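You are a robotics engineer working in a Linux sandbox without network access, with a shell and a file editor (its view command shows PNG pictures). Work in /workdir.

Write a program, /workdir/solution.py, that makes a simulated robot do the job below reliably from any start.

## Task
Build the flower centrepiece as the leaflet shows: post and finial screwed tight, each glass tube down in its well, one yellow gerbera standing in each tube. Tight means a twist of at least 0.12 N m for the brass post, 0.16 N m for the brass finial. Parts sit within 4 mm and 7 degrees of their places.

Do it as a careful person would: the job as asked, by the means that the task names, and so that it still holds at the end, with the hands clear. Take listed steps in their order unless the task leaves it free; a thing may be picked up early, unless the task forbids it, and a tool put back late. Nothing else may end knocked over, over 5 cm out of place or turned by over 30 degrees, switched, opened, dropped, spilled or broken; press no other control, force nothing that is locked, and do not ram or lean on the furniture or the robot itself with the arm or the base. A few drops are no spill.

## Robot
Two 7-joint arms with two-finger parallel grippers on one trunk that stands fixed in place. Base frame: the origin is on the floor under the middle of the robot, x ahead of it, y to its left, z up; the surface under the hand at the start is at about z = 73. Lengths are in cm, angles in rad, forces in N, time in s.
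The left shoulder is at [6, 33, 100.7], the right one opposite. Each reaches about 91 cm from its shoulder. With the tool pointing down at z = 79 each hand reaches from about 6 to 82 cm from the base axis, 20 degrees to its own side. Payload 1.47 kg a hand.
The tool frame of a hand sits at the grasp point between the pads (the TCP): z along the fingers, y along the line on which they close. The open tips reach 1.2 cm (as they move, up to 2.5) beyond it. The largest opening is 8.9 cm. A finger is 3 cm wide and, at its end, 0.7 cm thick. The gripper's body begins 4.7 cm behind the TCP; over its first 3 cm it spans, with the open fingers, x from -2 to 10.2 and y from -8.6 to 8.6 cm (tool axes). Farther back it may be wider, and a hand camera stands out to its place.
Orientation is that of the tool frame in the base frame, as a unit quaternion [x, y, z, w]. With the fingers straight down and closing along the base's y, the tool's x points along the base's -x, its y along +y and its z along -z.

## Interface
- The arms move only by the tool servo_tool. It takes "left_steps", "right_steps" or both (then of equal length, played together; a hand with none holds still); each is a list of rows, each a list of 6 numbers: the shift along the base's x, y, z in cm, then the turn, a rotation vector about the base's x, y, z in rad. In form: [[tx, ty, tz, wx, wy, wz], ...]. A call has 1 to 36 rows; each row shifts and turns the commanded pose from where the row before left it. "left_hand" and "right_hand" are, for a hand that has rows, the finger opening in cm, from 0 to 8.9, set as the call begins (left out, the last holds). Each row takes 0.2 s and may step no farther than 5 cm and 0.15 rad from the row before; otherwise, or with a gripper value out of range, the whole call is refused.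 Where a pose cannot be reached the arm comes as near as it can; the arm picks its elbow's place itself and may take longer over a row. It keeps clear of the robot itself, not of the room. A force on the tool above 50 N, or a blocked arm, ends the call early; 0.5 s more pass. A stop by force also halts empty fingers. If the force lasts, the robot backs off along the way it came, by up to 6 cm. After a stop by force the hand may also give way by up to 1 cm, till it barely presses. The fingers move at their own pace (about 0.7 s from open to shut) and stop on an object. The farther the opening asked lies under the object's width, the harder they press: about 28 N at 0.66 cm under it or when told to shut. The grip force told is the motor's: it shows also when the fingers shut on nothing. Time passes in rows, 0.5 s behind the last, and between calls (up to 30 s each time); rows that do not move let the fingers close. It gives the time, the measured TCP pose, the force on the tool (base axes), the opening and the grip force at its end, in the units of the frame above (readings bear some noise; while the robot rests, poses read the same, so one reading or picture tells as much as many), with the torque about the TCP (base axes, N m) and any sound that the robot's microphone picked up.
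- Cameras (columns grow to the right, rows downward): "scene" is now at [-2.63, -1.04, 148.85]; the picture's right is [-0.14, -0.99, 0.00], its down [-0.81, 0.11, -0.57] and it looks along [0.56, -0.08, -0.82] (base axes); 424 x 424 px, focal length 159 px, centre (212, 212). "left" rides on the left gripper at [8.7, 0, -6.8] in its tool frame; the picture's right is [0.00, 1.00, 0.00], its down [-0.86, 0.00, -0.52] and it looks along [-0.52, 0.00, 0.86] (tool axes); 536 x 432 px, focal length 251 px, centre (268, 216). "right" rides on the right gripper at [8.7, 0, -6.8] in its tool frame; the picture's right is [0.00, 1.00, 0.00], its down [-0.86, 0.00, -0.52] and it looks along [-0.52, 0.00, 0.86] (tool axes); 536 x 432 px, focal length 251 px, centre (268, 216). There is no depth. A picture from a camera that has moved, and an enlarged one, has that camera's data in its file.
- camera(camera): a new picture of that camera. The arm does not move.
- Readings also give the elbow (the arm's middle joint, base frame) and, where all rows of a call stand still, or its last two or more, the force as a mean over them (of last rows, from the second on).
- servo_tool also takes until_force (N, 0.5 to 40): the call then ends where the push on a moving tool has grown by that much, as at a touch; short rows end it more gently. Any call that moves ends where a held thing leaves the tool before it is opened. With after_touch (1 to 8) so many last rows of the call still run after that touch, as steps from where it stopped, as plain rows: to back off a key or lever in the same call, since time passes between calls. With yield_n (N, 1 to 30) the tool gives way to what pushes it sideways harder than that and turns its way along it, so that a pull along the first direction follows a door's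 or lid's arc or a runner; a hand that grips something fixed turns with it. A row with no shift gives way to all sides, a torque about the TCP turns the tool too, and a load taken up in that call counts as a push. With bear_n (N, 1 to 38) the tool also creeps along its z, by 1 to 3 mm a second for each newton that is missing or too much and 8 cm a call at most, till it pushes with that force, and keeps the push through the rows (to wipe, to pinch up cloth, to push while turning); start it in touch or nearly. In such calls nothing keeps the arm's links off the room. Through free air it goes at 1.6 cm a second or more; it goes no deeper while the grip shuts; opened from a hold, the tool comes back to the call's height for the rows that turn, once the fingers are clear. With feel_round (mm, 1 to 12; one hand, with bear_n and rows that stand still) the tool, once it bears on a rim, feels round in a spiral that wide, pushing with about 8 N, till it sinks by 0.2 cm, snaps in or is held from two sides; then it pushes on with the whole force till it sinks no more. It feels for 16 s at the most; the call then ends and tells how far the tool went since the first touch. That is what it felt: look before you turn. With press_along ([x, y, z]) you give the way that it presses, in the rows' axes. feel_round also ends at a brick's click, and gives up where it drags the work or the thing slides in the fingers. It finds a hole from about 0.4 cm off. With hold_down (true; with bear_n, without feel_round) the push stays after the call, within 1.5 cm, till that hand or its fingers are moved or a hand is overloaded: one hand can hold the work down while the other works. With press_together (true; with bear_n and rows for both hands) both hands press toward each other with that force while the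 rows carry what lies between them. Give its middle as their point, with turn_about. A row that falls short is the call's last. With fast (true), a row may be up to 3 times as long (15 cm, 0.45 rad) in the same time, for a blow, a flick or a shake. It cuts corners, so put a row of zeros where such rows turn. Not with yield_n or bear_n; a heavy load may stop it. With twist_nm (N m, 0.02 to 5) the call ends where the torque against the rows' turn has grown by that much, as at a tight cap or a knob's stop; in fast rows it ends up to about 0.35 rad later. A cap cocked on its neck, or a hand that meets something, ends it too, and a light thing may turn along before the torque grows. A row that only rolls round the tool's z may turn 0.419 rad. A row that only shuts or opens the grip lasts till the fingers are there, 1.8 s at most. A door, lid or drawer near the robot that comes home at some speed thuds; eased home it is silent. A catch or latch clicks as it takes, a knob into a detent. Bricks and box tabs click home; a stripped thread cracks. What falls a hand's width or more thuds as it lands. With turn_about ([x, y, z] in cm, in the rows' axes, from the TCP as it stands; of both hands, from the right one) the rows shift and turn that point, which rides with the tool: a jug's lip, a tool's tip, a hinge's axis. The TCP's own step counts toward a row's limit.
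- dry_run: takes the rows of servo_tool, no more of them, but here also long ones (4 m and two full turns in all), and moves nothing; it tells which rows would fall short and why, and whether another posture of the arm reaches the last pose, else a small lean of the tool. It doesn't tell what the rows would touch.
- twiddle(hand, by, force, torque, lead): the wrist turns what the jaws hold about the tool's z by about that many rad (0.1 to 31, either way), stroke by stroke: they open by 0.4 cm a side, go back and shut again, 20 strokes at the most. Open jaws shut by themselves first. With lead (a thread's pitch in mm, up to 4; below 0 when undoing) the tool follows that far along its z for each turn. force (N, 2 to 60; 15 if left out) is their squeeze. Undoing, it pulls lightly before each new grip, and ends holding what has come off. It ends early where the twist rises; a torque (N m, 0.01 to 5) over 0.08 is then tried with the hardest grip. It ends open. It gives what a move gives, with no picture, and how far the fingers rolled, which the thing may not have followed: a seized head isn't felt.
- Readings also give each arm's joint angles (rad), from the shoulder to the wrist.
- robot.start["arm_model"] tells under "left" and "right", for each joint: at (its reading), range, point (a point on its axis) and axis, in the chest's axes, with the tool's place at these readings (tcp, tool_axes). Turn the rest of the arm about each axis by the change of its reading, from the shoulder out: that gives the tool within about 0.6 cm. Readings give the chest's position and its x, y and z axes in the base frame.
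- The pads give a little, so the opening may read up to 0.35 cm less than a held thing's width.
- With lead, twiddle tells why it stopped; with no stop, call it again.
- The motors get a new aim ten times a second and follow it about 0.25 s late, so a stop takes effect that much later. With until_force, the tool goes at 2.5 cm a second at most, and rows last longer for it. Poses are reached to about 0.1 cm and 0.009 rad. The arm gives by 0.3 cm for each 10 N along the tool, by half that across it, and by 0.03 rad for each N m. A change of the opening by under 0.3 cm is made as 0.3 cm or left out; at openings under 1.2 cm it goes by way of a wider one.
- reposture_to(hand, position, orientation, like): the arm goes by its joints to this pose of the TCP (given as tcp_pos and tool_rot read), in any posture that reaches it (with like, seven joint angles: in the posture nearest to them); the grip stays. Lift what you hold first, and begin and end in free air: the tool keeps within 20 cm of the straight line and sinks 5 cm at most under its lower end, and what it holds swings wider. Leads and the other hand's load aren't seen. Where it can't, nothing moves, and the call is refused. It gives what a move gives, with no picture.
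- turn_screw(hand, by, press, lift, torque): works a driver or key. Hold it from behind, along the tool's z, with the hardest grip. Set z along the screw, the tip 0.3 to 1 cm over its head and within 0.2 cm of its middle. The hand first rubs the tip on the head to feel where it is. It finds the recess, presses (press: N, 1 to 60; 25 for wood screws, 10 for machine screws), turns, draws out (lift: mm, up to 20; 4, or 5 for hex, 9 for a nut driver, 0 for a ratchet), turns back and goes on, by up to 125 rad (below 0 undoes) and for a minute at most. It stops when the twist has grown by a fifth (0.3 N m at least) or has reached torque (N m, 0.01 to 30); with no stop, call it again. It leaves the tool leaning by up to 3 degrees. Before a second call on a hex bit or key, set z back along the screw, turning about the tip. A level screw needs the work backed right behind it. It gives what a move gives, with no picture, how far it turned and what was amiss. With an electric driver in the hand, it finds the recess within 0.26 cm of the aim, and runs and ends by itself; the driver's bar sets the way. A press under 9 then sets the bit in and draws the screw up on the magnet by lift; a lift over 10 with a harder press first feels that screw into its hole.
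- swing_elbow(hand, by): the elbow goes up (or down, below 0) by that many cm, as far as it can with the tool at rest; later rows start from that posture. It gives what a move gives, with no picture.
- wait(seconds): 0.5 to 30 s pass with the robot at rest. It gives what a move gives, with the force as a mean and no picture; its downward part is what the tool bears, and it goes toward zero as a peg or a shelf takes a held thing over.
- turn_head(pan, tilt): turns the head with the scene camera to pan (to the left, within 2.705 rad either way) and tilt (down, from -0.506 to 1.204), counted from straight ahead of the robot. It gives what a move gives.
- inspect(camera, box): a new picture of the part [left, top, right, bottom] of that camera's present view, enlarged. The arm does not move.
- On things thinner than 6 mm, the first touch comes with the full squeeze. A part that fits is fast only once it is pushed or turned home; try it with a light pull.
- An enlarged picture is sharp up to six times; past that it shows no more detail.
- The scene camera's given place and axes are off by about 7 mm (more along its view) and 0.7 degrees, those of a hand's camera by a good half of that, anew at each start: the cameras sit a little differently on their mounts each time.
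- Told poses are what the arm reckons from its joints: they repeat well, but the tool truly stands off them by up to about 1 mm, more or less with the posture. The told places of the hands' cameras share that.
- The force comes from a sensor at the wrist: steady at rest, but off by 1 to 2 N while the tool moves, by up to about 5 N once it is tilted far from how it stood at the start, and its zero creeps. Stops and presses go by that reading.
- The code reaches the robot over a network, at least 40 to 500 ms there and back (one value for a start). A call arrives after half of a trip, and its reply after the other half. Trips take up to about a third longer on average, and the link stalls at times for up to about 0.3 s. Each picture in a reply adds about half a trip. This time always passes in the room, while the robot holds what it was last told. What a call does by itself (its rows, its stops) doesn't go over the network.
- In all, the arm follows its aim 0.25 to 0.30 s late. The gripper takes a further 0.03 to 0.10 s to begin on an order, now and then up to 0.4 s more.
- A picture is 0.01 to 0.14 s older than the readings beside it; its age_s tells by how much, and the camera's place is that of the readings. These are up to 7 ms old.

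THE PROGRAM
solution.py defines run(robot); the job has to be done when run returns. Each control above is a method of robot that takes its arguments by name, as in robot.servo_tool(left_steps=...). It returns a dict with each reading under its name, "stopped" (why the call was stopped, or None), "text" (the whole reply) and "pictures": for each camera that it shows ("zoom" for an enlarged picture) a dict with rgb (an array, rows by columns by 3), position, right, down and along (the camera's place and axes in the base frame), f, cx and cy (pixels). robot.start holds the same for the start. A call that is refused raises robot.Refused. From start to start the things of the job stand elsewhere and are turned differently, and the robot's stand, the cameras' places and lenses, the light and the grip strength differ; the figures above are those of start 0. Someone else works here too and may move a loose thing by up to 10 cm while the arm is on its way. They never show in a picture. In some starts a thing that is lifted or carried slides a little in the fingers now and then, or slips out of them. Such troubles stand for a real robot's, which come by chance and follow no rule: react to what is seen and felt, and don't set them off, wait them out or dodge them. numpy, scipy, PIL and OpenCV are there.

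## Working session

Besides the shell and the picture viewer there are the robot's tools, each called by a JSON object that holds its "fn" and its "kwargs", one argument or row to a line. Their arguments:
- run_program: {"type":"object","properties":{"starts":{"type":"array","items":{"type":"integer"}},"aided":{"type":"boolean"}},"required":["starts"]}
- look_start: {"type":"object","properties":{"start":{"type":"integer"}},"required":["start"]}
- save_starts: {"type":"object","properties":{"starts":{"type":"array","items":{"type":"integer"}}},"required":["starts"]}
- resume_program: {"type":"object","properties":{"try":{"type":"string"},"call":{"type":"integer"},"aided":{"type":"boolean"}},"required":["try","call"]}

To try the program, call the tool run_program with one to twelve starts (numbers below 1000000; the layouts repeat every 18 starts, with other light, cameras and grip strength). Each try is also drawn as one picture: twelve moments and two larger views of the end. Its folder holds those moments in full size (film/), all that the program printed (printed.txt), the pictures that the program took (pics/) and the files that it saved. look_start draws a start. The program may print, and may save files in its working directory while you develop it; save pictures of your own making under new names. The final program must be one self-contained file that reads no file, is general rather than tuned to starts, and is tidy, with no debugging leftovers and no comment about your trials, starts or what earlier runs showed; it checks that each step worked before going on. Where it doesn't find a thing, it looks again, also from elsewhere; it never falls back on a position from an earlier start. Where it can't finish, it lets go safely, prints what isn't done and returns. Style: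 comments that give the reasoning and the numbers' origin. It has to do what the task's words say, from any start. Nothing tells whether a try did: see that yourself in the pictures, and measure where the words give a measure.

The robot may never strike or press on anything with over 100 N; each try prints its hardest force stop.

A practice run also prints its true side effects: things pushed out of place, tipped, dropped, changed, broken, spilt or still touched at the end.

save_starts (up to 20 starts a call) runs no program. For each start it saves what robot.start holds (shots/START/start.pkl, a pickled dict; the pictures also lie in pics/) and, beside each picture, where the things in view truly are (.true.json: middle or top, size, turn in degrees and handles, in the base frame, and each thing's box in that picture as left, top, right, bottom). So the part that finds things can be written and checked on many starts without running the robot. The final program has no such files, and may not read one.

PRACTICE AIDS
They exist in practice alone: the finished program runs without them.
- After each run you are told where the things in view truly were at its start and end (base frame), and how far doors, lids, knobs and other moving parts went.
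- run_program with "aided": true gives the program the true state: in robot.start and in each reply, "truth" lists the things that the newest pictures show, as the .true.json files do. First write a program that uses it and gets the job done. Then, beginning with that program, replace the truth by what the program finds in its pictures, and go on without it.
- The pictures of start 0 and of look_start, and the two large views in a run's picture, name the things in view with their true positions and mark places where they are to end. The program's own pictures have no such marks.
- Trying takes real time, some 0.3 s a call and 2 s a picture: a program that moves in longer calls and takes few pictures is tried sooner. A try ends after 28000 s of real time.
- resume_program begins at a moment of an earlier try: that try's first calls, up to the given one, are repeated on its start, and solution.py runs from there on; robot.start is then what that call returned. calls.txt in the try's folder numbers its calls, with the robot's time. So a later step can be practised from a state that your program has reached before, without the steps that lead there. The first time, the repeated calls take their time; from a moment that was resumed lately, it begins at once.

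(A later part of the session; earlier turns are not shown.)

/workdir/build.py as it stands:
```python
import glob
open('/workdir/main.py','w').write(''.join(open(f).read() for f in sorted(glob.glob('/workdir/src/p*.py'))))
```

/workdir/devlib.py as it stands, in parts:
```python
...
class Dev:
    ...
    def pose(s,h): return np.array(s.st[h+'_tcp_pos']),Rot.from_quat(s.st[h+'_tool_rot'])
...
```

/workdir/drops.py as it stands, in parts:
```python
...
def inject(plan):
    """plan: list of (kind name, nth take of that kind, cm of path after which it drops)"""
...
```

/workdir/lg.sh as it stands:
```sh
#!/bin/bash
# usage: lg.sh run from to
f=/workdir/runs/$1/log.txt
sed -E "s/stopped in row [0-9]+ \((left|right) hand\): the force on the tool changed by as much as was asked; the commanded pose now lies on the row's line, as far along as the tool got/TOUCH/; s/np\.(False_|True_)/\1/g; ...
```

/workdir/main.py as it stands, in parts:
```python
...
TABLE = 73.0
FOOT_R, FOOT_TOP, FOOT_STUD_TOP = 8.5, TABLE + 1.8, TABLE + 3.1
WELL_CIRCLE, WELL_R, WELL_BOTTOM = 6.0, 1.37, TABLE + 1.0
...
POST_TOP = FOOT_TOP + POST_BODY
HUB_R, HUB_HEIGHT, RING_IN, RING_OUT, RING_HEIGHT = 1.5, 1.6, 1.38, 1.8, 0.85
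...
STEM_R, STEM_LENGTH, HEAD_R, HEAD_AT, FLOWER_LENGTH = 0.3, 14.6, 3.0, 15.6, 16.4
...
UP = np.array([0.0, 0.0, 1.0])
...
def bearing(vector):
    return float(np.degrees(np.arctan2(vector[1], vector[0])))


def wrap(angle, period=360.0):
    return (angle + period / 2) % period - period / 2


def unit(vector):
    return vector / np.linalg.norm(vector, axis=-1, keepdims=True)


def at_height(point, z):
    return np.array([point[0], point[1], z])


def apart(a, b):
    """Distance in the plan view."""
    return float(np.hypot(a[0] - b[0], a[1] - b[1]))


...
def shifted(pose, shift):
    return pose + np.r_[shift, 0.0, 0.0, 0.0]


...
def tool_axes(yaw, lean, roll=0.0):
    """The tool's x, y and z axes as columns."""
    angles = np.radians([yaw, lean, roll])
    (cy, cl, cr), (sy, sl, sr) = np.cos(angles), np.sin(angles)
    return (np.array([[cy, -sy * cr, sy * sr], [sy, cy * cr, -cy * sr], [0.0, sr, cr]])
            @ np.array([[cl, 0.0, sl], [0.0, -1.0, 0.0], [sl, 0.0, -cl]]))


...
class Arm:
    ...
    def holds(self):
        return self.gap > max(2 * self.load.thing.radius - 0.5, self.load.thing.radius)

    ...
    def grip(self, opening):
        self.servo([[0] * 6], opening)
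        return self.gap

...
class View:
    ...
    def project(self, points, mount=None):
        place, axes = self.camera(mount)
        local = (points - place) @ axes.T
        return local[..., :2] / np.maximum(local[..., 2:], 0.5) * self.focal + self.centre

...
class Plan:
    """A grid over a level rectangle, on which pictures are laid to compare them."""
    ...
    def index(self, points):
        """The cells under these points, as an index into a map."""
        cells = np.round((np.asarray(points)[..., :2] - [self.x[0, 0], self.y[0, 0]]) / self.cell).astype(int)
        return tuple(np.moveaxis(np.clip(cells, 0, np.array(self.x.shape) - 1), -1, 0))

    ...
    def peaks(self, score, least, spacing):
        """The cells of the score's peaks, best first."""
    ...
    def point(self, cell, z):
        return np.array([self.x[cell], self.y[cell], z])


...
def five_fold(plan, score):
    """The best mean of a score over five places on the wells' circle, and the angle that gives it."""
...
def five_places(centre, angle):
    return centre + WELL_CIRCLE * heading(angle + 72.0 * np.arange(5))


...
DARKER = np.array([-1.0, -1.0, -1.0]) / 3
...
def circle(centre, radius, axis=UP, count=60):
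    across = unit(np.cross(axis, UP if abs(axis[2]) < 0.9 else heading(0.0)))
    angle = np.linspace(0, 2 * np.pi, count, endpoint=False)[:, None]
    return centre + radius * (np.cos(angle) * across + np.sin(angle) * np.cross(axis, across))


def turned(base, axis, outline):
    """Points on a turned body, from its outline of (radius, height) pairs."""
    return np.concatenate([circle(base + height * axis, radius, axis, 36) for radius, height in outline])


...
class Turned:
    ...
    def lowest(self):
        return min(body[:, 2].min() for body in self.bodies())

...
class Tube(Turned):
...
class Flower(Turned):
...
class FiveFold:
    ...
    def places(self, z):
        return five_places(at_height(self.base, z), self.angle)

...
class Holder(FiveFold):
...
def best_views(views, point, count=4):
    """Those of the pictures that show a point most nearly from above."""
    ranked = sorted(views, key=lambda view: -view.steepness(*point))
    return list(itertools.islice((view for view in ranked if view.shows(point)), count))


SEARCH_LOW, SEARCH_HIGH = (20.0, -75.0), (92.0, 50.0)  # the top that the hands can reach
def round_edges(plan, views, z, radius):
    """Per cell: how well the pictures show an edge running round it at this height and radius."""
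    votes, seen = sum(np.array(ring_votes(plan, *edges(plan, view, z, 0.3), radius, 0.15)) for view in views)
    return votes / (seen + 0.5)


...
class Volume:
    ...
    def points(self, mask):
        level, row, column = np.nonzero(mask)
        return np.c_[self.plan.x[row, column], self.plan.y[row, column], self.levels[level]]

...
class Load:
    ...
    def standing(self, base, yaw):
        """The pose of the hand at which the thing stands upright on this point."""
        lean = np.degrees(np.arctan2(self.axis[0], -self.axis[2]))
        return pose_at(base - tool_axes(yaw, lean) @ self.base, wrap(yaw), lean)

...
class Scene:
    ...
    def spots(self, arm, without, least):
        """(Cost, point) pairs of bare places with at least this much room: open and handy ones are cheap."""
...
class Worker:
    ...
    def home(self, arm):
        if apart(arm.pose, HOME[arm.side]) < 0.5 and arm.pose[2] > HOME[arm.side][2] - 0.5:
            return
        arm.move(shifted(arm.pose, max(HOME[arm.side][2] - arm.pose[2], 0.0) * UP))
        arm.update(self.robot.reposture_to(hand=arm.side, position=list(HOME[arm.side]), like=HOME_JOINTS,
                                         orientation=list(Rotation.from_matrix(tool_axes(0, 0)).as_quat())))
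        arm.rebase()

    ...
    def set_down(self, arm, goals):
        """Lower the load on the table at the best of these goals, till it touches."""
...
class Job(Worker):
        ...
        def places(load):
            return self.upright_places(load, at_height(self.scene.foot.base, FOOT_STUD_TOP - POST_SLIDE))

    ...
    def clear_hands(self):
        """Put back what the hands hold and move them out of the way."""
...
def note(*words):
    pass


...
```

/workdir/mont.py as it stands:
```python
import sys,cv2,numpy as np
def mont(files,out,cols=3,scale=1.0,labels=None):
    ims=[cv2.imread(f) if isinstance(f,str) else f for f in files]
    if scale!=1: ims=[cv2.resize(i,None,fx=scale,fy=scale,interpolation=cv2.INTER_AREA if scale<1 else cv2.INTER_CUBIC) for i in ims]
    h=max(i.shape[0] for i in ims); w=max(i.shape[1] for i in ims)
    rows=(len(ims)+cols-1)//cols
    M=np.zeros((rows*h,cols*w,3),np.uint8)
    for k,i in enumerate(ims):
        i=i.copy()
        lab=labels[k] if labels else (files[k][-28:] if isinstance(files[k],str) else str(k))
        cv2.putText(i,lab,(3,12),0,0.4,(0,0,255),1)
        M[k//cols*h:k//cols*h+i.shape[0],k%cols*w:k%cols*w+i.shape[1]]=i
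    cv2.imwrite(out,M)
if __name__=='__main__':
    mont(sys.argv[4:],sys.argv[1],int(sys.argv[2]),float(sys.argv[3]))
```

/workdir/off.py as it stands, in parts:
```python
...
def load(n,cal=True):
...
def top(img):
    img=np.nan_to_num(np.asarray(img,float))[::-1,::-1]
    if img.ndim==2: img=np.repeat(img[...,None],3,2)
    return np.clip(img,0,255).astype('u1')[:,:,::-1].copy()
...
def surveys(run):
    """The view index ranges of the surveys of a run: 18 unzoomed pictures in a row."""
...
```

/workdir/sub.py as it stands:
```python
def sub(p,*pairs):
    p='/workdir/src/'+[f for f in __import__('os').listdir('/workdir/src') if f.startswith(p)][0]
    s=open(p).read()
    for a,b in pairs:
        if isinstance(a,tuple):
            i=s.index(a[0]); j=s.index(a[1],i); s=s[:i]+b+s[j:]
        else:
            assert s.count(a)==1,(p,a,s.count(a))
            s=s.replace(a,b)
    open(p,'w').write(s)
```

```bash
cd /workdir && python3 - <<'E'
from sub import sub
sub('p5',('plan.peaks(score, 0.06, 4.0)','plan.peaks(score, 0.12, 4.0)'))
E
grep -E "slipped|leaves|left the" runs/02[1-6]*/log.txt | cut -c1-200; for d in runs/026*; do echo $d; grep -E " head " $d/log.txt | tail -1 | cut -c1-200; done; ./lg.sh 026_start33 | grep -B6 -A6 -m1 slipped
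```

```text
runs/021_start19/log.txt:   #160 servo_tool: stopped in row 4 (right hand): the held thing left the tool; the commanded pose is now the measured one
runs/021_start19/log.txt:#160 t237 v38 PRINT Setback: the right hand was stopped: stopped in row 4 (right hand): the held thing left the tool; the commanded pose is now the measured one. 
runs/024_start19/log.txt:   #279 servo_tool: stopped in row 4 (right hand): the held thing left the tool; the commanded pose is now the measured one
runs/024_start19/log.txt:#279 t471 v48 PRINT Setback: the finial slipped out of the fingers. 
runs/024_start28/log.txt:   #248 servo_tool: heard: thud | stopped in row 5 (right hand): the held thing left the tool; the commanded pose is now the measured one
runs/024_start28/log.txt:#248 t497 v43 PRINT Setback: the holder slipped out of the fingers. 
runs/025_start10/log.txt:#151 t256 v38 PRINT Setback the finial slipped out of the fingers 
runs/025_start30/log.txt:#138 t209 v36 PRINT Setback the finial slipped out of the fingers 
runs/025_start30/log.txt:#277 t420 v67 PRINT Setback the finial slipped out of the fingers 
runs/025_start30/log.txt:#525 t784 v125 PRINT Setback the finial slipped out of the fingers 
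runs/025_start30/log.txt:#702 t1055 v161 PRINT Setback the finial slipped out of the fingers 
runs/025_start30/log.txt:#798 t1196 v186 PRINT Setback the tube slipped out of the fingers 
runs/025_start30/log.txt:#935 t1399 v219 PRINT Setback the tube slipped out of the fingers 
runs/025_start30/log.txt:   #1071 servo_tool: stopped in row 5 (right hand): the held thing left the tool; the commanded pose is now the measured one
runs/025_start30/log.txt:#1071 t1600 v252 PRINT Setback the tube slipped out of the fingers 
runs/025_start31/log.txt:#141 t234 v36 PRINT Setback the finial slipped out of the fingers 
runs/025_start31/log.txt:#281 t472 v67 PRINT Setback the finial slipped out of the fingers 
runs/026_start19/log.txt:   #151 servo_tool: stopped in row 5 (right hand): the held thing left the tool; the commanded pose is now the measured one
runs/026_start19/log.txt:#151 t240 v39 PRINT Setback: the post slipped out of the fingers. 
runs/026_start33/log.txt:   #235 servo_tool: heard: thud | stopped in row 13 (right hand): the held thing left the tool; the commanded pose is now the measured one
runs/026_start33/log.txt:#235 t441 v41 PRINT Setback: the holder slipped out of the fingers. 
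runs/026_start1
#655 t1112 v116 head 526 0.08 
runs/026_start19
#834 t1493 v136 head 180 0.86 (6.3,-2.0 t5) (-6.2,-1.9 t4) (-0.1,-6.5 t4) (-3.8,5.4 t5) (3.8,5.4 t6)
runs/026_start28
#775 t1503 v130 head 528 0.08 
runs/026_start30
#657 t1248 v100 head 180 0.91 (4.0,5.1 t8) (-3.6,5.5 t4) (6.0,-2.4 t4) (-6.5,-1.6 t5) (-0.5,-6.6 t4)
runs/026_start31
#730 t1486 v119 head 180 0.75 (6.7,0.4 t5) (1.8,6.5 t8) (2.9,-5.5 t6) (-5.1,4.0 t6) (-4.5,-4.1 t8)
runs/026_start32
#683 t1228 v103 head 180 0.89 (3.2,-5.8 t3) (0.9,6.4 t4) (6.5,1.2 t7) (-5.9,2.7 t4) (-4.6,-4.8 t4)
runs/026_start33
runs/026_start34
#726 t1466 v117 head 180 0.88 (-4.5,4.6 t6) (-5.9,-2.9 t6) (1.0,-6.5 t7) (2.9,5.9 t3) (6.5,-1.1 t4)
runs/026_start35
#626 t1047 v114 head 360 0.05 
runs/026_start36
#633 t1126 v98 head 180 0.82 (-4.9,-4.3 t7) (-5.6,3.3 t4) (2.6,-6.0 t6) (1.4,6.4 t3) (6.6,0.7 t4)
#217 v39 STEP holder on the post 
#222 v40 see holder [ 53.49 -60.54 73.06] [0. 0. 1.] 31.34133477485753 [0.94 0.83 0.92 0.94 0.9 ] TRUE [52.9, -60.4, 73.8] yaw 175.0 tilt 0 z [73.0, 74.6]
#222 v40 grip holder [1.05 2.45 0. 0. 0. 5. 0. ] 
#227 v41 see holder [ 53.53 -60.52 73.01] [0. 0. 1.] 31.328014172145565 [0.9 0.85 0.9 0.96 0.92] TRUE [52.9, -60.4, 73.8] yaw 175.0 tilt 0 z [73.0, 74.6]
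#233 v41 gripped 2.88 [ 0.03 -0.04 0.05] [ 0.3 0.4 -0.1] 
 #235 servo_tool: heard: thud | stopped in row 13 (right hand): the held thing left the tool; the commanded pose is now the measured one
#235 v41 PRINT Setback: the holder slipped out of the fingers. 
#300 v60 confirm [ 61.72 -10.74 72.98] True [1.] 
#303 v61 confirm [ 68.59 -42.44 72.99] True [1.] 
#306 v62 confirm [ 67.22 -30.15 72.99] True [1.] 
#309 v63 confirm [ 32.16 -54.22 72.96] True [0.9] 
#312 v64 confirm [ 58.99 -23.21 72.97] True [1.] 
#312 v64 survey [('flower', ([40.1, 6.4, 75.9]), False_), ('flower', ([36.7, -1.2, 75.9]), False_), ('flower', ([57.7, 5.4, 75.9]), False_), ('flower', ([50.6, 9.7, 75.9]
```

```bash
cd /workdir && python3 - <<'E'
from sub import sub
sub('p0',('''def tipped(pose, pivot, axis):
    """The pose turned about a point by as much as the axis is from upright."""
    turn = Rotation.from_rotvec(np.cross(UP, axis)).as_matrix()
''','''def tilting(axis):
    """The matrix of the least turn that takes the vertical into this axis."""
    return Rotation.from_rotvec(np.cross(UP, axis) / np.sinc(np.arccos(min(axis[2], 1.0)) / np.pi)).as_matrix()


def tipped(pose, pivot, axis):
    """The pose turned about a point by as much as the axis is from upright."""
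    turn = tilting(axis)
'''))
sub('p4',('''    """A part that is round about an axis, which runs from its base to its top."""

''','''    """A part that is round about an axis, which runs from its base to its top."""

    stereo = [1.0, 1.0, 0.5, 0.2, 0.1]  # its freedom when pictures from several places are to tell height and tilt too

'''),('''    stereo = [1.0, 1.0, 0.5, 0.2, 0.1]  # its freedom in pictures from several places: it may lie at any height and tilt

''',''),
('''    def sight(self):
        """The middle and''','''    @property
    def propped(self):
        """Whether it rests on something else than the bare table, so that its height and tilt are not known."""
        return self.lowest() > TABLE + 0.3 or 0.04 < abs(self.axis[2]) < 0.998

    def sight(self):
        """The middle and'''),
(('class FiveFold','class Foot'),'''class Holder:
    """The holder; its first ring lies at the given angle, before the tilt to its axis."""

    name, radius, upright = "holder", HUB_R, True
    stereo = [1.0, 1.0, 0.5, 8.0, 0.1, 0.1]

    def __init__(self, base, angle, axis=UP):
        self.base = self.middle = np.array(base, float)
        self.angle, self.axis = float(angle), unit(axis)
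        self.propped = self.base[2] > TABLE + 0.3

    def at(self, height):
        return self.base + height * self.axis

    def rings(self, height):
        return self.at(height) + five_places(np.zeros(3), self.angle) @ tilting(self.axis).T

    def sight(self):
        return self.base, WELL_CIRCLE + RING_OUT + 1.0

    def shape(self):
        return [(turned(ring, self.axis, ((RING_OUT, 0.0), (RING_OUT, RING_HEIGHT))), DARKER) for ring in self.rings(0.0)]

    def surface(self):
        rings = self.rings(RING_HEIGHT)
        return np.concatenate([circle(ring, RING_OUT, self.axis, 16) for ring in rings]
                              + [np.linspace(self.at(RING_HEIGHT), ring, 8) for ring in rings]
                              + [circle(self.at(HUB_HEIGHT), HUB_R, self.axis, 12)])

    def freedom(self):
        return [1.0, 1.0, 0.03, 8.0, 0.001, 0.001]

    def varied(self, change):
        return Holder(self.base + change[:3], self.angle + change[3], self.axis + [*change[4:], 0.0])


'''),
(('class Foot(FiveFold)','    def holder(self)'),'''class Foot:
    """The foot, its first well at the given angle.  Once the holder is on, twist is how far it is turned from that."""

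    name = "foot"

    def __init__(self, base, angle, twist=None):
        self.base, self.angle, self.twist = np.array(base, float), float(angle), twist

    def wells(self, z):
        return five_places(at_height(self.base, z), self.angle)

'''),
('''        well = self.places(WELL_BOTTOM)[index]
        return Tube(well, self.holder().places(POST_TOP + RING_HEIGHT / 2)[index] - well)''','''        well = self.wells(WELL_BOTTOM)[index]
        return Tube(well, self.holder().rings(RING_HEIGHT / 2)[index] - well)'''),
('for well in self.places(FOOT_TOP - 0.15)','for well in self.wells(FOOT_TOP - 0.15)'),
('        return super().freedom() + [4.0]','        return [1.0, 1.0, 0.03, 8.0, 4.0]'),
('''def refine(thing, views, reaches=(0.6, 0.3, 0.15), spread=None):''','''def refine(thing, views, reaches=(0.6, 0.3, 0.15), stereo=False):'''),
('    spread = spread or thing.freedom()','    spread = thing.stereo if stereo else thing.freedom()'),
('''    name, length, radius = "flower", FLOWER_LENGTH, STEM_R
''','''    name, length, radius, propped = "flower", FLOWER_LENGTH, STEM_R, True
'''))
sub('p5',('(1.0, 0.6, 0.3, 0.15), Flower.stereo)','(1.0, 0.6, 0.3, 0.15), stereo=True)'),
(('def find_holder','def find_standing_tubes'),'''def find_holder(views, foot):
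    """The holder as five dark rings: flat on the table, or else each at a height of its own."""
    plan = Plan(SEARCH_LOW, SEARCH_HIGH, 0.2)
    for levels in (np.array([TABLE]), np.arange(TABLE, POST_TOP + 3.0, 0.6)):
        votes = np.array([round_edges(plan, views, z + RING_HEIGHT / 2, RING_OUT) for z in levels])
        # A tilt draws the rings closer together in the plan.
        five, angle = five_fold(plan, ndimage.maximum_filter(votes.max(0), 1 if len(levels) == 1 else 3))
        for cell in plan.peaks(five, 0.25, 2.0)[:5]:  # on the table it scores 0.5 to 0.6, and nothing else above 0.2
            holder = Holder(plan.point(cell, TABLE), angle[cell])
            rings = holder.rings(0.0) - holder.base
            near = ndimage.maximum_filter(votes, (1, 3, 3))[(slice(None), *plan.index(holder.rings(0.0)))]
            weights = near.max(0).clip(0.01)[:, None] ** 2
            slope_x, slope_y, z = np.linalg.lstsq(np.c_[rings[:, :2], np.ones(5)] * weights,
                                                  levels[near.argmax(0), None] * weights, rcond=None)[0][:, 0]
            holder = Holder(at_height(holder.base, z), holder.angle, np.array([-slope_x, -slope_y, 1.0]))
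            holder, shares = refine(holder, best_views(views, holder.base), stereo=len(levels) > 1)
            note("holder", holder.base.round(2), holder.axis.round(2), five[cell].round(2), shares.round(2))
            wells = apart(holder.base, foot.base) < 1.0 and holder.base[2] < FOOT_TOP + 0.5
            if np.median(shares) > 0.5 and not wells:
                return holder
    return None


'''))
sub('p6',('''    return shifted(pose, -tool_axes(*pose[3:]) @ [grip.offset, 0.0, grip.depth])
''','''    pose = shifted(pose, -tool_axes(*pose[3:]) @ [grip.offset, 0.0, grip.depth])
    return tipped(pose, thing.at(grip.height), thing.axis) if thing.upright else pose
'''),
('''        self.points = (thing.surface() - pose[:3]) @ axes
''','''        self.points = (thing.surface() - pose[:3]) @ axes
        if isinstance(thing, Holder):
            self.spoke = (thing.rings(0.0)[0] - thing.base) @ axes
'''),
('''            return Holder(pose[:3] + axes @ self.base, self.thing.angle + pose[3] - self.taken_at[3])''',
'''            axis = axes @ self.axis
            return Holder(pose[:3] + axes @ self.base, bearing(axes @ self.spoke @ tilting(axis)), axis)'''))
sub('p7',('''        spread = Flower.stereo if isinstance(thing, Flower) and len(views) > 1 else None
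        found = refine(thing, views, (0.8, 0.4, 0.2, 0.12), spread)[0]
''','''        found = refine(thing, views, (0.8, 0.4, 0.2, 0.12), stereo=thing.propped and len(views) > 1)[0]
'''),('for ring in holder.places(0.0)','for ring in holder.rings(0.0)'),
('''        parts = [brass.get("post"), find_holder(views), brass.get("finial")]
''','''        holder = find_holder(views, scene.foot) if scene.fast < 3 else None
        if holder and apart(holder.base, scene.foot.base) < 0.5 and abs(holder.base[2] - POST_TOP) < 0.4:
            scene.stacked, scene.foot.twist = max(scene.stacked, 2), wrap(holder.angle - scene.foot.angle, 72.0)
            holder = None
        parts = [brass.get("post"), holder, brass.get("finial")]
'''))
sub('p8',('''            aligned = foot.angle - load.thing.angle + load.taken_at[3] + 72.0 * np.arange(5)
''','''            aligned = foot.angle - load.at(load.standing(foot.base, 0.0)).angle + 72.0 * np.arange(5)
'''))
E
grep -n "places(" src/*.py | grep -v "def \|places(load\|places(arm\|_places(" ; cat > t10.py <<'E'
from off import *
import main
main.note=lambda *w: print('    ',*w)
for run,rng in (('026_start33/',slice(0,3)),('024_start28/',slice(0,3)),('026_start1/',slice(1,2))):
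    get,D,S=surveys(run)
    for s in S[rng]:
        V=[get(i) for i in range(*s)]
        t0=time.time(); h=find_holder(V,D['scene'].foot); print(run,s,h and (h.base,h.axis,h.angle),'%.1fs'%(time.time()-t0))
E
python3 t10.py; grep -h "TRUE\|END" runs/026_start33/log.txt | tail -2 | cut -c1-300;  grep -h "holder" runs/024_start28/log.txt | tail -8 | cut -c1-300
```

```text
     holder [ 53.47 -60.48  72.94] [-0.  0.  1.] 0.54 [0.91 0.94 0.79 0.91 0.92]
026_start33/ (0, 18) (array([ 53.472, -60.479,  72.942]), array([-0.,  0.,  1.]), 31.34542264985435) 1.2s
     holder [ 45.31 -29.86  74.68] [ 0.01 -0.01  1.  ] 0.51 [0.84 0.9  0.88 0.75 0.88]
026_start33/ (41, 59) (array([ 45.312, -29.858,  74.684]), array([ 0.005, -0.013,  1.   ]), 14.989759138066727) 14.7s
     holder [ 45.32 -29.87  74.74] [ 0.   -0.02  1.  ] 0.52 [0.79 0.91 0.45 0.87 0.88]
026_start33/ (64, 82) (array([ 45.324, -29.871,  74.737]), array([ 0.003, -0.018,  1.   ]), 14.983399847490787) 13.0s
     holder [ 56.01 -56.36  72.94] [-0.  0.  1.] 0.6 [0.92 0.91 0.94 0.94 0.87]
024_start28/ (0, 18) (array([ 56.012, -56.355,  72.936]), array([-0.,  0.,  1.]), 67.82121456967371) 1.0s
     holder [ 56.01 -56.06  72.94] [ 0. -0.  1.] 0.6 [0.81 0.92 0.93 0.95 0.95]
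024_start28/ (43, 61) (array([ 56.011, -56.059,  72.941]), array([ 0., -0.,  1.]), 2.348567676908103) 1.0s
     holder [ 47.49 -19.12  80.35] [-0. -0.  1.] 0.42 [0.76 0.55 0.73 0.71 0.73]
024_start28/ (106, 124) (array([ 47.49 , -19.117,  80.354]), array([-0.005, -0.   ,  1.   ]), 63.54994042821102) 12.0s
     holder [45.93 -7.58 80.24] [ 0.01 -0.01  1.  ] 0.43 [0.78 0.53 0.72 0.71 0.7 ]
026_start1/ (76, 94) (array([45.933, -7.583, 80.236]), array([ 0.014, -0.006,  1.   ]), 52.83360311723308) 11.4s
#227 t428 v41 see holder [ 53.53 -60.52  73.01] [0. 0. 1.] 31.328014172145565 [0.9  0.85 0.9  0.96 0.92] TRUE [52.9, -60.4, 73.8] yaw 175.0 tilt 0 z [73.0, 74.6]
END fin r38.2 z74.4 y-83 t0; pos r0.0 z78.9 y-80 t0; hol r8.7 z75.6 y14 t1; tub r16.1 z78.0 y-61 t0; tub r34.7 z78.0 y-67 t0; tub r25.8 z78.0 y-136 t0; tub r21.4 z78.0 y91 t0; tub r33.2 z78.0 y113 t0; foo r0.0 z74.5 y0 t0; ger r21.1 z75.9 y-58 t90; ger r27.5 z75.9 y122 t90; ger r23.7 z75.9 y-58 t90;
#237 t479 v42 grip holder [1.05 2.45 0.   0.   0.   5.  ] 
#242 t487 v43 see holder [ 56.04 -56.34  73.02] [0. 0. 1.] 67.77633480282682 [0.88 0.71 0.81 0.92 0.92] TRUE [56.1, -56.9, 73.8] yaw -76.0 tilt 0 z [73.0, 74.6]
#248 t497 v43 PRINT Setback: the holder slipped out of the fingers. 
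#329 t626 v67 survey [('holder', array([ 56. , -56.1,  72.9]), True), ('finial', array([ 32.5, -46.3,  74.4]), np.True_), ('tube', array([ 45.6, -39. ,  78. ]), np.True_), ('tube', array([ 65. , -19.4,  78. ]), np.True_), ('tube', array([ 60.8, -25.2,  78. ]), np.True_), ('tube', array([ 32.5, -53.2
#329 t626 v67 STEP holder on the post 
#334 t634 v68 see holder [ 56.04 -56.05  73.05] [0. 0. 1.] 2.4894653332154704 [0.71 0.94 0.9  0.88 0.83] TRUE [56.2, -56.6, 73.8] yaw -70.0 tilt 0 z [73.0, 74.6]
#334 t634 v68 grip holder [1.05 2.45 0.   0.   0.   5.  ] 
#339 t641 v69 see holder [ 56.05 -56.06  73.03] [0. 0. 1.] 2.3624708666437106 [0.84 0.85 0.71 0.75 0.9 ] TRUE [56.2, -56.6, 73.8] yaw -70.0 tilt 0 z [73.0, 74.6]
```

```bash
cd /workdir && python3 - <<'E'
from sub import sub
sub('p5',('''            footprint[plan.index(points[points[:, 2] < TABLE + 2.2])] = False
            heights[ndimage.distance_transform_edt(footprint) * plan.cell < 1.0] = 0.0
''','''            footprint[plan.index(points[points[:, 2] < thing.lowest() + 2.2])] = False
            under = ndimage.distance_transform_edt(footprint) * plan.cell < 1.0
            heights[under] = np.minimum(heights[under], max(thing.lowest() - TABLE - 0.5, 0.0))
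'''))
sub('p4',('''    def sight(self):
        return self.base, WELL''','''    def lowest(self):
        return self.rings(0.0)[:, 2].min()

    def sight(self):
        return self.base, WELL'''),('''    def holder(self):''','''    def lowest(self):
        return TABLE

    def holder(self):'''))
sub('p8',('''            if arm.load and arm.holds():
                self.set_down(arm, [(0.0, arm.load.taken_at, None)])
            arm.load = None
            self.home(arm)
''','''            if arm.load and arm.holds():
                try:
                    self.set_down(arm, [(0.0, arm.load.taken_at, None)])
                except Setback:  # it slipped on the way, or its old place is out of reach
                    if arm.holds():
                        self.set_down(arm, self.resting_places(arm, arm.load))
            arm.load = None
            self.home(arm)
'''),('''        self.clear_hands()
        left = [name''','''        for _ in range(2):
            with contextlib.suppress(Setback, self.robot.Refused):
                self.clear_hands()
        left = [name'''))
sub('p7',('''    def shift(self''','''    def resting_places(self, arm, load):
        """Poses that put the load on a bare spot just as it stood or lay when it was taken."""
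        middle = at_height(load.thing.middle, load.thing.lowest())
        return [(cost, shifted(load.taken_at, spot - middle), None) for cost, spot in self.scene.spots(arm, load.thing, 8.0)]

    def shift(self'''))
E
python3 build.py
cat > solution.py <<'E'
import sys; sys.path.insert(0,'/workdir')
import devrun, drops, numpy as np
def run(robot):
    rng=np.random.default_rng(int(robot.start['pictures']['left']['f']*1000))
    u=lambda a,b: round(float(rng.uniform(a,b)),1)
    plan=[('holder',1,u(15,45)),('tube',int(rng.integers(1,3)),u(6,35)),('tube',int(rng.integers(5,7)),u(6,35)),('flower',1,u(6,40)),('flower',int(rng.integers(4,6)),u(20,70))]
    print(plan)
    devrun.run(robot,hook=drops.inject(plan),attempts=3)
E
```

```text
(no output)
```

{"fn": "run_program", "kwargs": {
  "starts": [2,3,5,6,8,9],
  "aided": true
}}

```text
start 2: the program ran to its end; ended at 1682 s after 1086 calls; force stops 0; side effects: none; picture: runs/027_start2/film.png
truly, at the start (base frame, cm): marble foot middle [59.4, -22.2, 74.5], turned -2.0 degrees; five-ring tube holder middle [63.7, -51.5, 73.8], turned 2.0 degrees; glass flower tube middle [45.3, -21.0, 78.0], turned -86.0 degrees; glass flower tube middle [51.5, -50.4, 78.0], turned -110.0 degrees; glass flower tube middle [72.2, -39.6, 78.0], turned -71.0 degrees; glass flower tube middle [44.7, -54.2, 78.0], turned -43.0 degrees; glass flower tube middle [51.1, -56.3, 78.0], turned 137.0 degrees; yellow silk gerbera middle [44.4, -1.7, 75.9], turned -60.0 degrees; yellow silk gerbera middle [48.2, 5.4, 75.9], turned 120.0 degrees; yellow silk gerbera middle [55.1, 1.0, 75.9], turned -60.0 degrees; yellow silk gerbera middle [58.9, 8.2, 75.9], turned 120.0 degrees; yellow silk gerbera middle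 [65.7, 3.8, 75.9], turned -60.0 degrees; brass post middle [34.1, -37.1, 74.1], turned 137.0 degrees; brass finial middle [49.9, -44.3, 74.4], turned 60.0 degrees; wooden tube stand middle [54.0, -37.8, 73.8], turned -90.0 degrees; wooden flower rest middle [54.3, 3.9, 74.6], turned -75.0 degrees
truly, at the end (base frame, cm): marble foot middle [59.4, -22.2, 74.5], turned -3.0 degrees; five-ring tube holder middle [60.0, -22.2, 81.1], turned -3.0 degrees; glass flower tube middle [61.5, -16.6, 79.0], turned -53.0 degrees; glass flower tube middle [54.4, -25.5, 79.0], turned -65.0 degrees; glass flower tube middle [54.7, -18.4, 79.0], turned -71.0 degrees; glass flower tube middle [65.3, -22.5, 79.0], turned -44.0 degrees; glass flower tube middle [61.0, -28.0, 79.0], turned 81.0 degrees; yellow silk gerbera middle [61.2, -28.5, 82.6], turned -34.0 degrees; yellow silk gerbera middle [48.2, 5.4, 75.9], turned 121.0 degrees; yellow silk gerbera middle [57.9, -16.7, 84.3], turned 109.0 degrees; yellow silk gerbera middle [58.9, 8.2, 75.9], turned 120.0 degrees; yellow silk gerbera middle [65.7, 3.8, 75.9], turned -60.0 degrees; brass finial middle [59.4, -22.2, 83.3], turned -48.0 degrees; brake button middle [41.5, 46.0, 74.2], turned -90.0 degrees; spinner crank middle [42.5, 36.9, 74.4], turned -90.0 degrees; crank knob middle [42.5, 27.0, 74.7], turned -90.0 degrees
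[('holder', 1, 34.9), ('tube', 1, 7.3), ('tube', 5, 26.2), ('flower', 1, 36.1), ('flower', 5, 50.1)]
Setback: the holder slipped out of the fingers.
Setback: the tube slipped out of the fingers.
Setback: the tube slipped out of the fingers.
Setback: the flower slipped out of the fingers.
Setback: the flower is not where it was.
Setback: the flower is not where it was.
Setback: the flower is not where it was.
Not done: flower 2, flower 3, flower 4, flower 5, last look.
calls 1084 pictures 224 time 1681 cpu 149

start 3: the program ran to its end; ended at 1705 s after 1034 calls; force stops 0; side effects: none; picture: runs/027_start3/film.png
truly, at the start (base frame, cm): marble foot middle [50.3, -12.3, 74.5], turned 1.0 degrees; five-ring tube holder middle [58.5, -41.3, 73.8], turned 111.0 degrees; glass flower tube middle [33.6, -18.9, 78.0], turned 64.0 degrees; glass flower tube middle [64.0, -20.4, 78.0], turned 2.0 degrees; glass flower tube middle [32.8, -11.6, 78.0], turned 35.0 degrees; glass flower tube middle [43.4, -48.0, 78.0], turned 150.0 degrees; glass flower tube middle [66.5, -13.7, 78.0], turned 97.0 degrees; yellow silk gerbera middle [35.6, 10.6, 75.9], turned -80.0 degrees; yellow silk gerbera middle [41.6, 16.0, 75.9], turned 100.0 degrees; yellow silk gerbera middle [46.5, 9.6, 75.9], turned -80.0 degrees; yellow silk gerbera middle [52.5, 15.0, 75.9], turned 100.0 degrees; yellow silk gerbera middle [57.5, 8.6, 75.9], turned -80.0 degrees; brass post middle [37.7, -3.9, 74.1], turned -50.0 degrees; brass finial middle [38.6, -35.0, 74.4], turned 39.0 degrees; wooden flower rest middle [46.8, 12.5, 74.6], turned -95.0 degrees; wooden tube stand middle [49.0, -27.8, 73.8], turned -90.0 degrees
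truly, at the end (base frame, cm): marble foot middle [50.3, -12.4, 74.5], turned 0.0 degrees; five-ring tube holder middle [49.8, -12.0, 81.1], turned 144.0 degrees; glass flower tube middle [45.4, -15.9, 79.0], turned 67.0 degrees; glass flower tube middle [56.2, -12.3, 79.0], turned 4.0 degrees; glass flower tube middle [45.4, -8.9, 79.0], turned 35.0 degrees; glass flower tube middle [52.1, -18.0, 79.0], turned 120.0 degrees; glass flower tube middle [52.0, -6.7, 79.0], turned 127.0 degrees; yellow silk gerbera middle [56.8, -12.2, 82.6], turned -57.0 degrees; yellow silk gerbera middle [41.6, 16.0, 75.9], turned 100.0 degrees; yellow silk gerbera middle [52.4, -18.5, 82.6], turned -35.0 degrees; yellow silk gerbera middle [52.5, 15.0, 75.9], turned 100.0 degrees; yellow silk gerbera middle [75.7, -32.5, 74.7], turned 16.0 degrees; brass post middle [50.3, -12.4, 78.9], turned -1.0 degrees; brass finial middle [50.3, -12.4, 83.3], turned 6.0 degrees; crank knob middle [37.5, 37.0, 74.7], turned -90.0 degrees; spinner crank middle [37.5, 46.9, 74.4], turned -90.0 degrees
[('holder', 1, 34.9), ('tube', 1, 7.3), ('tube', 5, 26.2), ('flower', 1, 36.1), ('flower', 5, 50.1)]
Setback: the holder slipped out of the fingers.
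Setback: the tube slipped out of the fingers.
Setback: the tube slipped out of the fingers.
Setback: the flower slipped out of the fingers.
Setback: the left hand finds no clear way.
Setback: the left hand finds no clear way.
Setback: the left hand finds no clear way.
Not done: flower 3, flower 4, flower 5, last look.
calls 1032 pictures 217 time 1705 cpu 137

start 5: the program ran to its end; ended at 2261 s after 1281 calls; force stops 0; side effects: none; picture: runs/027_start5/film.png
truly, at the start (base frame, cm): marble foot middle [54.7, -6.8, 74.5], turned -95.0 degrees; five-ring tube holder middle [63.0, -36.9, 73.8], turned 80.0 degrees; glass flower tube middle [35.4, -39.4, 78.0], turned -115.0 degrees; glass flower tube middle [69.1, -12.6, 78.0], turned 140.0 degrees; glass flower tube middle [49.5, -30.8, 78.0], turned 22.0 degrees; glass flower tube middle [71.6, -19.1, 78.0], turned -109.0 degrees; glass flower tube middle [69.6, 1.9, 78.0], turned 82.0 degrees; yellow silk gerbera middle [44.1, 17.1, 75.9], turned -74.0 degrees; yellow silk gerbera middle [49.5, 23.1, 75.9], turned 106.0 degrees; yellow silk gerbera middle [55.1, 17.2, 75.9], turned -74.0 degrees; yellow silk gerbera middle [60.5, 23.2, 75.9], turned 106.0 degrees; yellow silk gerbera middle [66.1, 17.2, 75.9], turned -74.0 degrees; brass post middle [41.2, -32.4, 74.1], turned -38.0 degrees; brass finial middle [43.4, -41.7, 74.4], turned 56.0 degrees; wooden tube stand middle [54.0, -22.8, 73.8], turned -90.0 degrees; wooden flower rest middle [55.0, 20.1, 74.6], turned -90.0 degrees
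truly, at the end (base frame, cm): marble foot middle [54.8, -6.8, 74.5], turned -95.0 degrees; five-ring tube holder middle [55.1, -6.4, 81.1], turned 48.0 degrees; glass flower tube middle [60.3, -9.1, 79.0], turned -115.0 degrees; glass flower tube middle [58.8, -2.4, 79.0], turned 134.0 degrees; glass flower tube middle [54.2, -12.8, 79.0], turned -29.0 degrees; glass flower tube middle [48.9, -8.1, 79.0], turned -109.0 degrees; glass flower tube middle [51.8, -1.6, 79.0], turned 82.0 degrees; yellow silk gerbera middle [60.8, -9.4, 82.6], turned -62.0 degrees; yellow silk gerbera middle [59.1, -1.9, 82.6], turned -24.0 degrees; yellow silk gerbera middle [57.3, 2.7, 74.6], turned 104.0 degrees; yellow silk gerbera middle [48.8, -8.7, 82.6], turned -174.0 degrees; yellow silk gerbera middle [54.0, -13.3, 82.6], turned -49.0 degrees; brass post middle [54.8, -6.8, 78.9], turned 8.0 degrees; brass finial middle [54.8, -6.8, 83.3], turned 23.0 degrees; crank knob middle [42.5, 42.0, 74.7], turned -90.0 degrees; spinner crank middle [42.5, 51.9, 74.4], turned -90.0 degrees
[('holder', 1, 34.9), ('tube', 1, 7.3), ('tube', 5, 26.2), ('flower', 1, 36.1), ('flower', 5, 50.1)]
Setback: the holder slipped out of the fingers.
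Setback: the tube slipped out of the fingers.
Setback: the tube slipped out of the fingers.
Setback: the flower slipped out of the fingers.
Setback: the flower slipped out of the fingers.
Setback: there is no room to take the flower.
Setback: there is no room to take the flower.
Setback: there is no room to take the flower.
Not done: flower 5, last look.
calls 1279 pictures 263 time 2260 cpu 156

start 6: the program ran to its end; ended at 2074 s after 1250 calls; force stops 0; side effects: none; picture: runs/027_start6/film.png
truly, at the start (base frame, cm): marble foot middle [50.4, -9.0, 74.5], turned -8.0 degrees; five-ring tube holder middle [64.6, -36.6, 73.8], turned 166.0 degrees; glass flower tube middle [51.0, -34.3, 78.0], turned -80.0 degrees; glass flower tube middle [33.8, -39.0, 78.0], turned -178.0 degrees; glass flower tube middle [34.1, -0.8, 78.0], turned 141.0 degrees; glass flower tube middle [31.8, -28.7, 78.0], turned -107.0 degrees; glass flower tube middle [37.0, -16.3, 78.0], turned 123.0 degrees; yellow silk gerbera middle [35.3, 16.0, 75.9], turned -68.0 degrees; yellow silk gerbera middle [40.1, 22.6, 75.9], turned 112.0 degrees; yellow silk gerbera middle [46.2, 17.3, 75.9], turned -68.0 degrees; yellow silk gerbera middle [51.0, 23.9, 75.9], turned 112.0 degrees; yellow silk gerbera middle [57.2, 18.6, 75.9], turned -68.0 degrees; brass post middle [40.9, -44.6, 74.1], turned 119.0 degrees; brass finial middle [39.2, -35.9, 74.4], turned -91.0 degrees; wooden flower rest middle [45.9, 20.3, 74.6], turned -83.0 degrees; wooden tube stand middle [49.0, -22.8, 73.8], turned -90.0 degrees
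truly, at the end (base frame, cm): marble foot middle [50.4, -9.0, 74.5], turned -8.0 degrees; five-ring tube holder middle [50.6, -8.5, 81.1], turned 64.0 degrees; glass flower tube middle [45.1, -11.8, 79.0], turned -80.0 degrees; glass flower tube middle [51.4, -14.9, 79.0], turned -178.0 degrees; glass flower tube middle [46.1, -4.8, 79.0], turned 141.0 degrees; glass flower tube middle [56.4, -9.8, 79.0], turned 153.0 degrees; glass flower tube middle [53.0, -3.6, 79.0], turned 154.0 degrees; yellow silk gerbera middle [51.4, -15.5, 82.6], turned -30.0 degrees; yellow silk gerbera middle [44.9, -12.2, 82.5], turned -68.0 degrees; yellow silk gerbera middle [48.5, -4.0, 83.3], turned -151.0 degrees; yellow silk gerbera middle [53.3, -3.1, 82.6], turned -30.0 degrees; yellow silk gerbera middle [56.9, -9.9, 82.6], turned -65.0 degrees; brass post middle [50.4, -9.0, 78.9], turned -140.0 degrees; brass finial middle [50.4, -9.0, 83.3], turned -170.0 degrees; crank knob middle [37.5, 42.0, 74.7], turned -90.0 degrees; spinner crank middle [37.5, 51.9, 74.4], turned -90.0 degrees
[('holder', 1, 34.9), ('tube', 1, 7.3), ('tube', 5, 26.2), ('flower', 1, 36.1), ('flower', 5, 50.1)]
Setback: the holder slipped out of the fingers.
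Setback: the tube slipped out of the fingers.
Setback: the tube slipped out of the fingers.
Setback: the flower slipped out of the fingers.
Setback: the flower slipped out of the fingers.
Setback: no loose flower is to be seen.
Setback: no loose flower is to be seen.
Setback: no loose flower is to be seen.
Not done: flower 5, last look.
calls 1248 pictures 256 time 2074 cpu 176

start 8: the program ran to its end; ended at 1771 s after 1055 calls; force stops 0; side effects: posy flower is still touched; picture: runs/027_start8/film.png
truly, at the start (base frame, cm): marble foot middle [58.4, -15.7, 74.5], turned -1.0 degrees; five-ring tube holder middle [66.8, -46.0, 73.8], turned 172.0 degrees; glass flower tube middle [35.6, -52.0, 78.0], turned -133.0 degrees; glass flower tube middle [37.3, -41.7, 78.0], turned -35.0 degrees; glass flower tube middle [51.1, -43.2, 78.0], turned -9.0 degrees; glass flower tube middle [70.9, -11.7, 78.0], turned -166.0 degrees; glass flower tube middle [41.6, -19.9, 78.0], turned -53.0 degrees; yellow silk gerbera middle [43.1, 1.6, 75.9], turned -67.0 degrees; yellow silk gerbera middle [47.8, 8.2, 75.9], turned 113.0 degrees; yellow silk gerbera middle [54.0, 3.0, 75.9], turned -67.0 degrees; yellow silk gerbera middle [58.7, 9.6, 75.9], turned 113.0 degrees; yellow silk gerbera middle [64.9, 4.4, 75.9], turned -67.0 degrees; brass post middle [33.7, -36.8, 74.1], turned 176.0 degrees; brass finial middle [42.8, -45.2, 74.4], turned 174.0 degrees; wooden flower rest middle [53.7, 6.0, 74.6], turned -83.0 degrees; wooden tube stand middle [54.0, -32.8, 73.8], turned -90.0 degrees
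truly, at the end (base frame, cm): marble foot middle [58.4, -15.8, 74.5], turned -1.0 degrees; five-ring tube holder middle [57.9, -16.2, 81.1], turned -145.0 degrees; glass flower tube middle [53.5, -19.3, 79.0], turned -133.0 degrees; glass flower tube middle [53.7, -12.2, 79.0], turned -40.0 degrees; glass flower tube middle [60.1, -21.6, 79.0], turned 160.0 degrees; glass flower tube middle [64.4, -16.0, 79.0], turned -166.0 degrees; glass flower tube middle [60.4, -10.2, 79.0], turned -23.0 degrees; yellow silk gerbera middle [43.1, 1.6, 75.9], turned -67.0 degrees; yellow silk gerbera middle [47.8, 8.2, 75.9], turned 113.0 degrees; yellow silk gerbera middle [62.1, -11.9, 95.5], turned -54.0 degrees; yellow silk gerbera middle [58.7, 9.6, 75.9], turned 113.0 degrees; yellow silk gerbera middle [64.9, 4.4, 75.9], turned -67.0 degrees; brass post middle [58.4, -15.8, 78.9], turned 122.0 degrees; brass finial middle [58.4, -15.8, 83.3], turned 96.0 degrees; centrepiece leaflet middle [87.9, -24.5, 86.3], turned -86.0 degrees; wooden flower rest middle [53.7, 6.0, 74.6], turned -83.0 degrees
[('holder', 1, 34.9), ('tube', 1, 7.3), ('tube', 5, 26.2), ('flower', 1, 36.1), ('flower', 5, 50.1)]
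Setback: the tube slipped out of the fingers.
Setback: the holder is not where it was.
Setback: the holder slipped out of the fingers.
Setback: the tube slipped out of the fingers.
Setback: the tube is not where it was.
Traceback (most recent call last):
  File "/workdir/devrun.py", line 56, in run
    try: job.build()
         ~~~~~~~~~^^
  File "/workdir/main.py", line 1985, in build
    step()
    ~~~~^^
  File "/workdir/main.py", line 1918, in put_flower
    _, well = self.travel(arm, self.flower_places(arm.load, wells), legs=2)
              ~~~~~~~~~~~^^^^^^^^^^^^^^^^^^^^^^^^^^^^^^^^^^^^^^^^^^^^^^^^^^
  File "/workdir/main.py", line 1347, in travel
    arm.go(pose, step=3.0 if arm.load else 4.0, opening=opening if leg else None)
    ~~~~~~^^^^^^^^^^^^^^^^^^^^^^^^^^^^^^^^^^^^^^^^^^^^^^^^^^^^^^^^^^^^^^^^^^^^^^^
  File "/workdir/drops.py", line 52, in go2
    state['left']-=d
TypeError: unsupported operand type(s) for -: 'NoneType' and 'float'
calls 1053 pictures 213 time 1770 cpu 150

start 9: the program ran to its end; ended at 1664 s after 1046 calls; force stops 0; side effects: none; picture: runs/027_start9/film.png
truly, at the start (base frame, cm): marble foot middle [52.4, -12.6, 74.5], turned 95.0 degrees; five-ring tube holder middle [48.6, -51.9, 73.8], turned -136.0 degrees; glass flower tube middle [32.3, -34.8, 78.0], turned -95.0 degrees; glass flower tube middle [31.3, -28.3, 78.0], turned -19.0 degrees; glass flower tube middle [65.0, -19.2, 78.0], turned 127.0 degrees; glass flower tube middle [36.0, -4.2, 78.0], turned 47.0 degrees; glass flower tube middle [49.4, -32.3, 78.0], turned -3.0 degrees; yellow silk gerbera middle [39.1, 14.0, 75.9], turned -87.0 degrees; yellow silk gerbera middle [45.7, 18.6, 75.9], turned 93.0 degrees; yellow silk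 gerbera middle [49.8, 11.6, 75.9], turned -87.0 degrees; yellow silk gerbera middle [56.5, 16.3, 75.9], turned 93.0 degrees; yellow silk gerbera middle [60.6, 9.3, 75.9], turned -87.0 degrees; brass post middle [45.0, -38.3, 74.1], turned 167.0 degrees; brass finial middle [35.2, -18.9, 74.4], turned 159.0 degrees; wooden flower rest middle [50.5, 14.6, 74.6], turned -102.0 degrees; centrepiece leaflet middle [80.8, -6.9, 86.3], turned -94.0 degrees
truly, at the end (base frame, cm): marble foot middle [52.4, -12.5, 74.5], turned 94.0 degrees; five-ring tube holder middle [51.9, -12.4, 81.1], turned 166.0 degrees; glass flower tube middle [31.2, -15.7, 74.3], turned 67.0 degrees; glass flower tube middle [46.6, -11.0, 79.0], turned -20.0 degrees; glass flower tube middle [58.1, -10.3, 79.0], turned 132.0 degrees; glass flower tube middle [52.0, -6.5, 79.0], turned 47.0 degrees; glass flower tube middle [49.4, -17.7, 79.0], turned -23.0 degrees; yellow silk gerbera middle [39.1, 14.0, 75.9], turned -87.0 degrees; yellow silk gerbera middle [45.7, 18.6, 75.9], turned 93.0 degrees; yellow silk gerbera middle [49.8, 11.6, 75.9], turned -87.0 degrees; yellow silk gerbera middle [56.5, 16.3, 75.9], turned 93.0 degrees; yellow silk gerbera middle [60.6, 9.3, 75.9], turned -87.0 degrees; brass post middle [52.4, -12.5, 78.9], turned 76.0 degrees; brass finial middle [52.4, -12.5, 83.3], turned 69.0 degrees; crank knob middle [37.5, 37.0, 74.7], turned -90.0 degrees; spinner crank middle [37.5, 46.9, 74.4], turned -90.0 degrees
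[('holder', 1, 34.9), ('tube', 1, 7.3), ('tube', 5, 26.2), ('flower', 1, 36.1), ('flower', 5, 50.1)]
Setback: the holder slipped out of the fingers.
Setback: the tube slipped out of the fingers.
Setback: the tube slipped out of the fingers.
Setback: the tube slipped out of the fingers.
Setback: no loose tube is to be seen.
Setback: no loose tube is to be seen.
Not done: tube 5, flower 1, flower 2, flower 3, flower 4, flower 5, last look.
calls 1044 pictures 208 time 1664 cpu 165
```

```bash
cd /workdir; sed -i "s/                state\['left'\]-=d/                else: state['left']-=d/" drops.py; for s in 2 3 5 6 9; do echo == $s; ./lg.sh 027_start$s | grep -E "DROP|^END" | W=300 cut -c1-200; done; cat > t10.py <<'E'
from off import *
ims=[]
for n,p in ((2,(57.9,-16.7,84.3)),(3,(75.7,-32.5,74.7)),(5,(57.3,2.7,74.6)),(6,(48.5,-4,83.3)),(9,(31.2,-15.7,74.3))):
    get,D,S=surveys(f'027_start{n}/'); V=[get(i) for i in range(*S[-1])]; p=np.array(p)
    B=best_views(V,p,4)
    for v in (B[0],B[-1]):
        u,w=v.project(p).astype(int); im=np.pad(v.rgb[:,:,::-1],((140,140),(140,140),(0,0)))[w:w+280,u:u+280]; ims.append(cv2.resize(im,None,fx=1.25,fy=1.25,interpolation=cv2.INTER_CUBIC))
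mont(ims[::2]+ims[1::2],'view/a.png',5,1.0)
E
python3 t10.py
```

```text
== 2
#256 v43 DROP holder [ 60.3 -29.6 89.4 -3.2 0.2 0. ] 
#477 v81 DROP tube [ 45.1 -20.9 90.4 0. 0. 0. ] 
#667 v123 DROP tube [ 55.2 -44.4 96.7 -12.5 -0. 0. ] 
#812 v156 DROP flower [ 58. -17.5 99. -37. 43.8 0. ] 
END fin r0.0 z83.3 y-45 t0; pos r0.0 z78.9 y-109 t0; hol r0.6 z81.1 y0 t0; tub r6.0 z79.0 y-50 t0; tub r6.0 z79.0 y-62 t0; tub r6.0 z79.0 y-68 t0; tub r5.9 z79.0 y-41 t0;
== 3
#235 v41 DROP holder [ 52.7 -20.7 89.5 24.2 -0.1 0. ] 
#456 v79 DROP tube [ 64. -20.4 90.4 -0. -0. 0. ] 
#646 v122 DROP tube [ 45.3 -15.9 96.3 -0. 0.2 -0.1] 
#761 v150 DROP flower [ 53.1 -9.2 99. -39.9 46.7 0. ] 
END fin r0.0 z83.3 y6 t0; pos r0.0 z78.9 y-1 t0; hol r0.6 z81.1 y0 t0; tub r6.0 z79.0 y67 t0; tub r5.9 z79.0 y4 t0; tub r6.0 z79.0 y35 t0; tub r5.9 z79.0 y120 t0; tub r5.
== 5
#256 v44 DROP holder [ 57.2 -16.2 89.5 -21.1 0. -0. ] 
#476 v82 DROP tube [ 69. -12.5 90.4 0. 0. 0. ] 
#664 v124 DROP tube [ 52.6 -18.6 96.8 -0. 0.4 -0. ] 
#807 v157 DROP flower [ 58.6 -1.5 99. -89.8 53.8 0. ] 
#1015 v197 DROP flower [ 52.6 6.5 105.2 -165.6 -45.7 0. ] 
END fin r0.0 z83.3 y118 t0; pos r0.0 z78.9 y103 t0; hol r0.5 z81.1 y-1 t0; tub r6.0 z79.0 y-20 t0; tub r5.9 z79.0 y-131 t0; tub r6.0 z79.0 y66 t0; tub r6.0 z79.0 y-14 t0;
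== 6
#233 v41 DROP holder [ 54.8 -17.3 89.4 -20.7 0.1 -0. ] 
#453 v79 DROP tube [ 37. -16.2 90.4 -0. -0. 0. ] 
#635 v121 DROP tube [ 42. -21.4 96.7 0. 0.2 0. ] 
#815 v158 DROP flower [ 52.1 -0.1 99.1 -69.2 37. 0. ] 
#1005 v194 DROP flower [ 42.1 4.7 105.2 16.1 34.6 0. ] 
END fin r0.0 z83.3 y-162 t0; pos r0.0 z78.9 y-132 t0; hol r0.5 z81.1 y0 t0; tub r6.0 z79.0 y-72 t0; tub r6.0 z79.0 y-170 t0; tub r6.0 z79.0 y149 t0; tub r6.1 z79.0 y161 t
== 9
#260 v44 DROP holder [ 50.9 -29.3 89.3 8.4 -0. -0. ] 
#497 v84 DROP tube [ 65. -19. 90.4 0. -0. -0. ] 
#701 v128 DROP tube [ 41.1 -25.7 96.7 7.8 -0.1 -0. ] 
END fin r0.0 z83.3 y-25 t0; pos r0.0 z78.9 y-18 t0; hol r0.5 z81.1 y0 t0; tub r21.4 z74.3 y-27 t90; tub r6.0 z79.0 y-114 t0; tub r6.1 z79.0 y38 t0; tub r6.0 z79.0 y-47 t0
```

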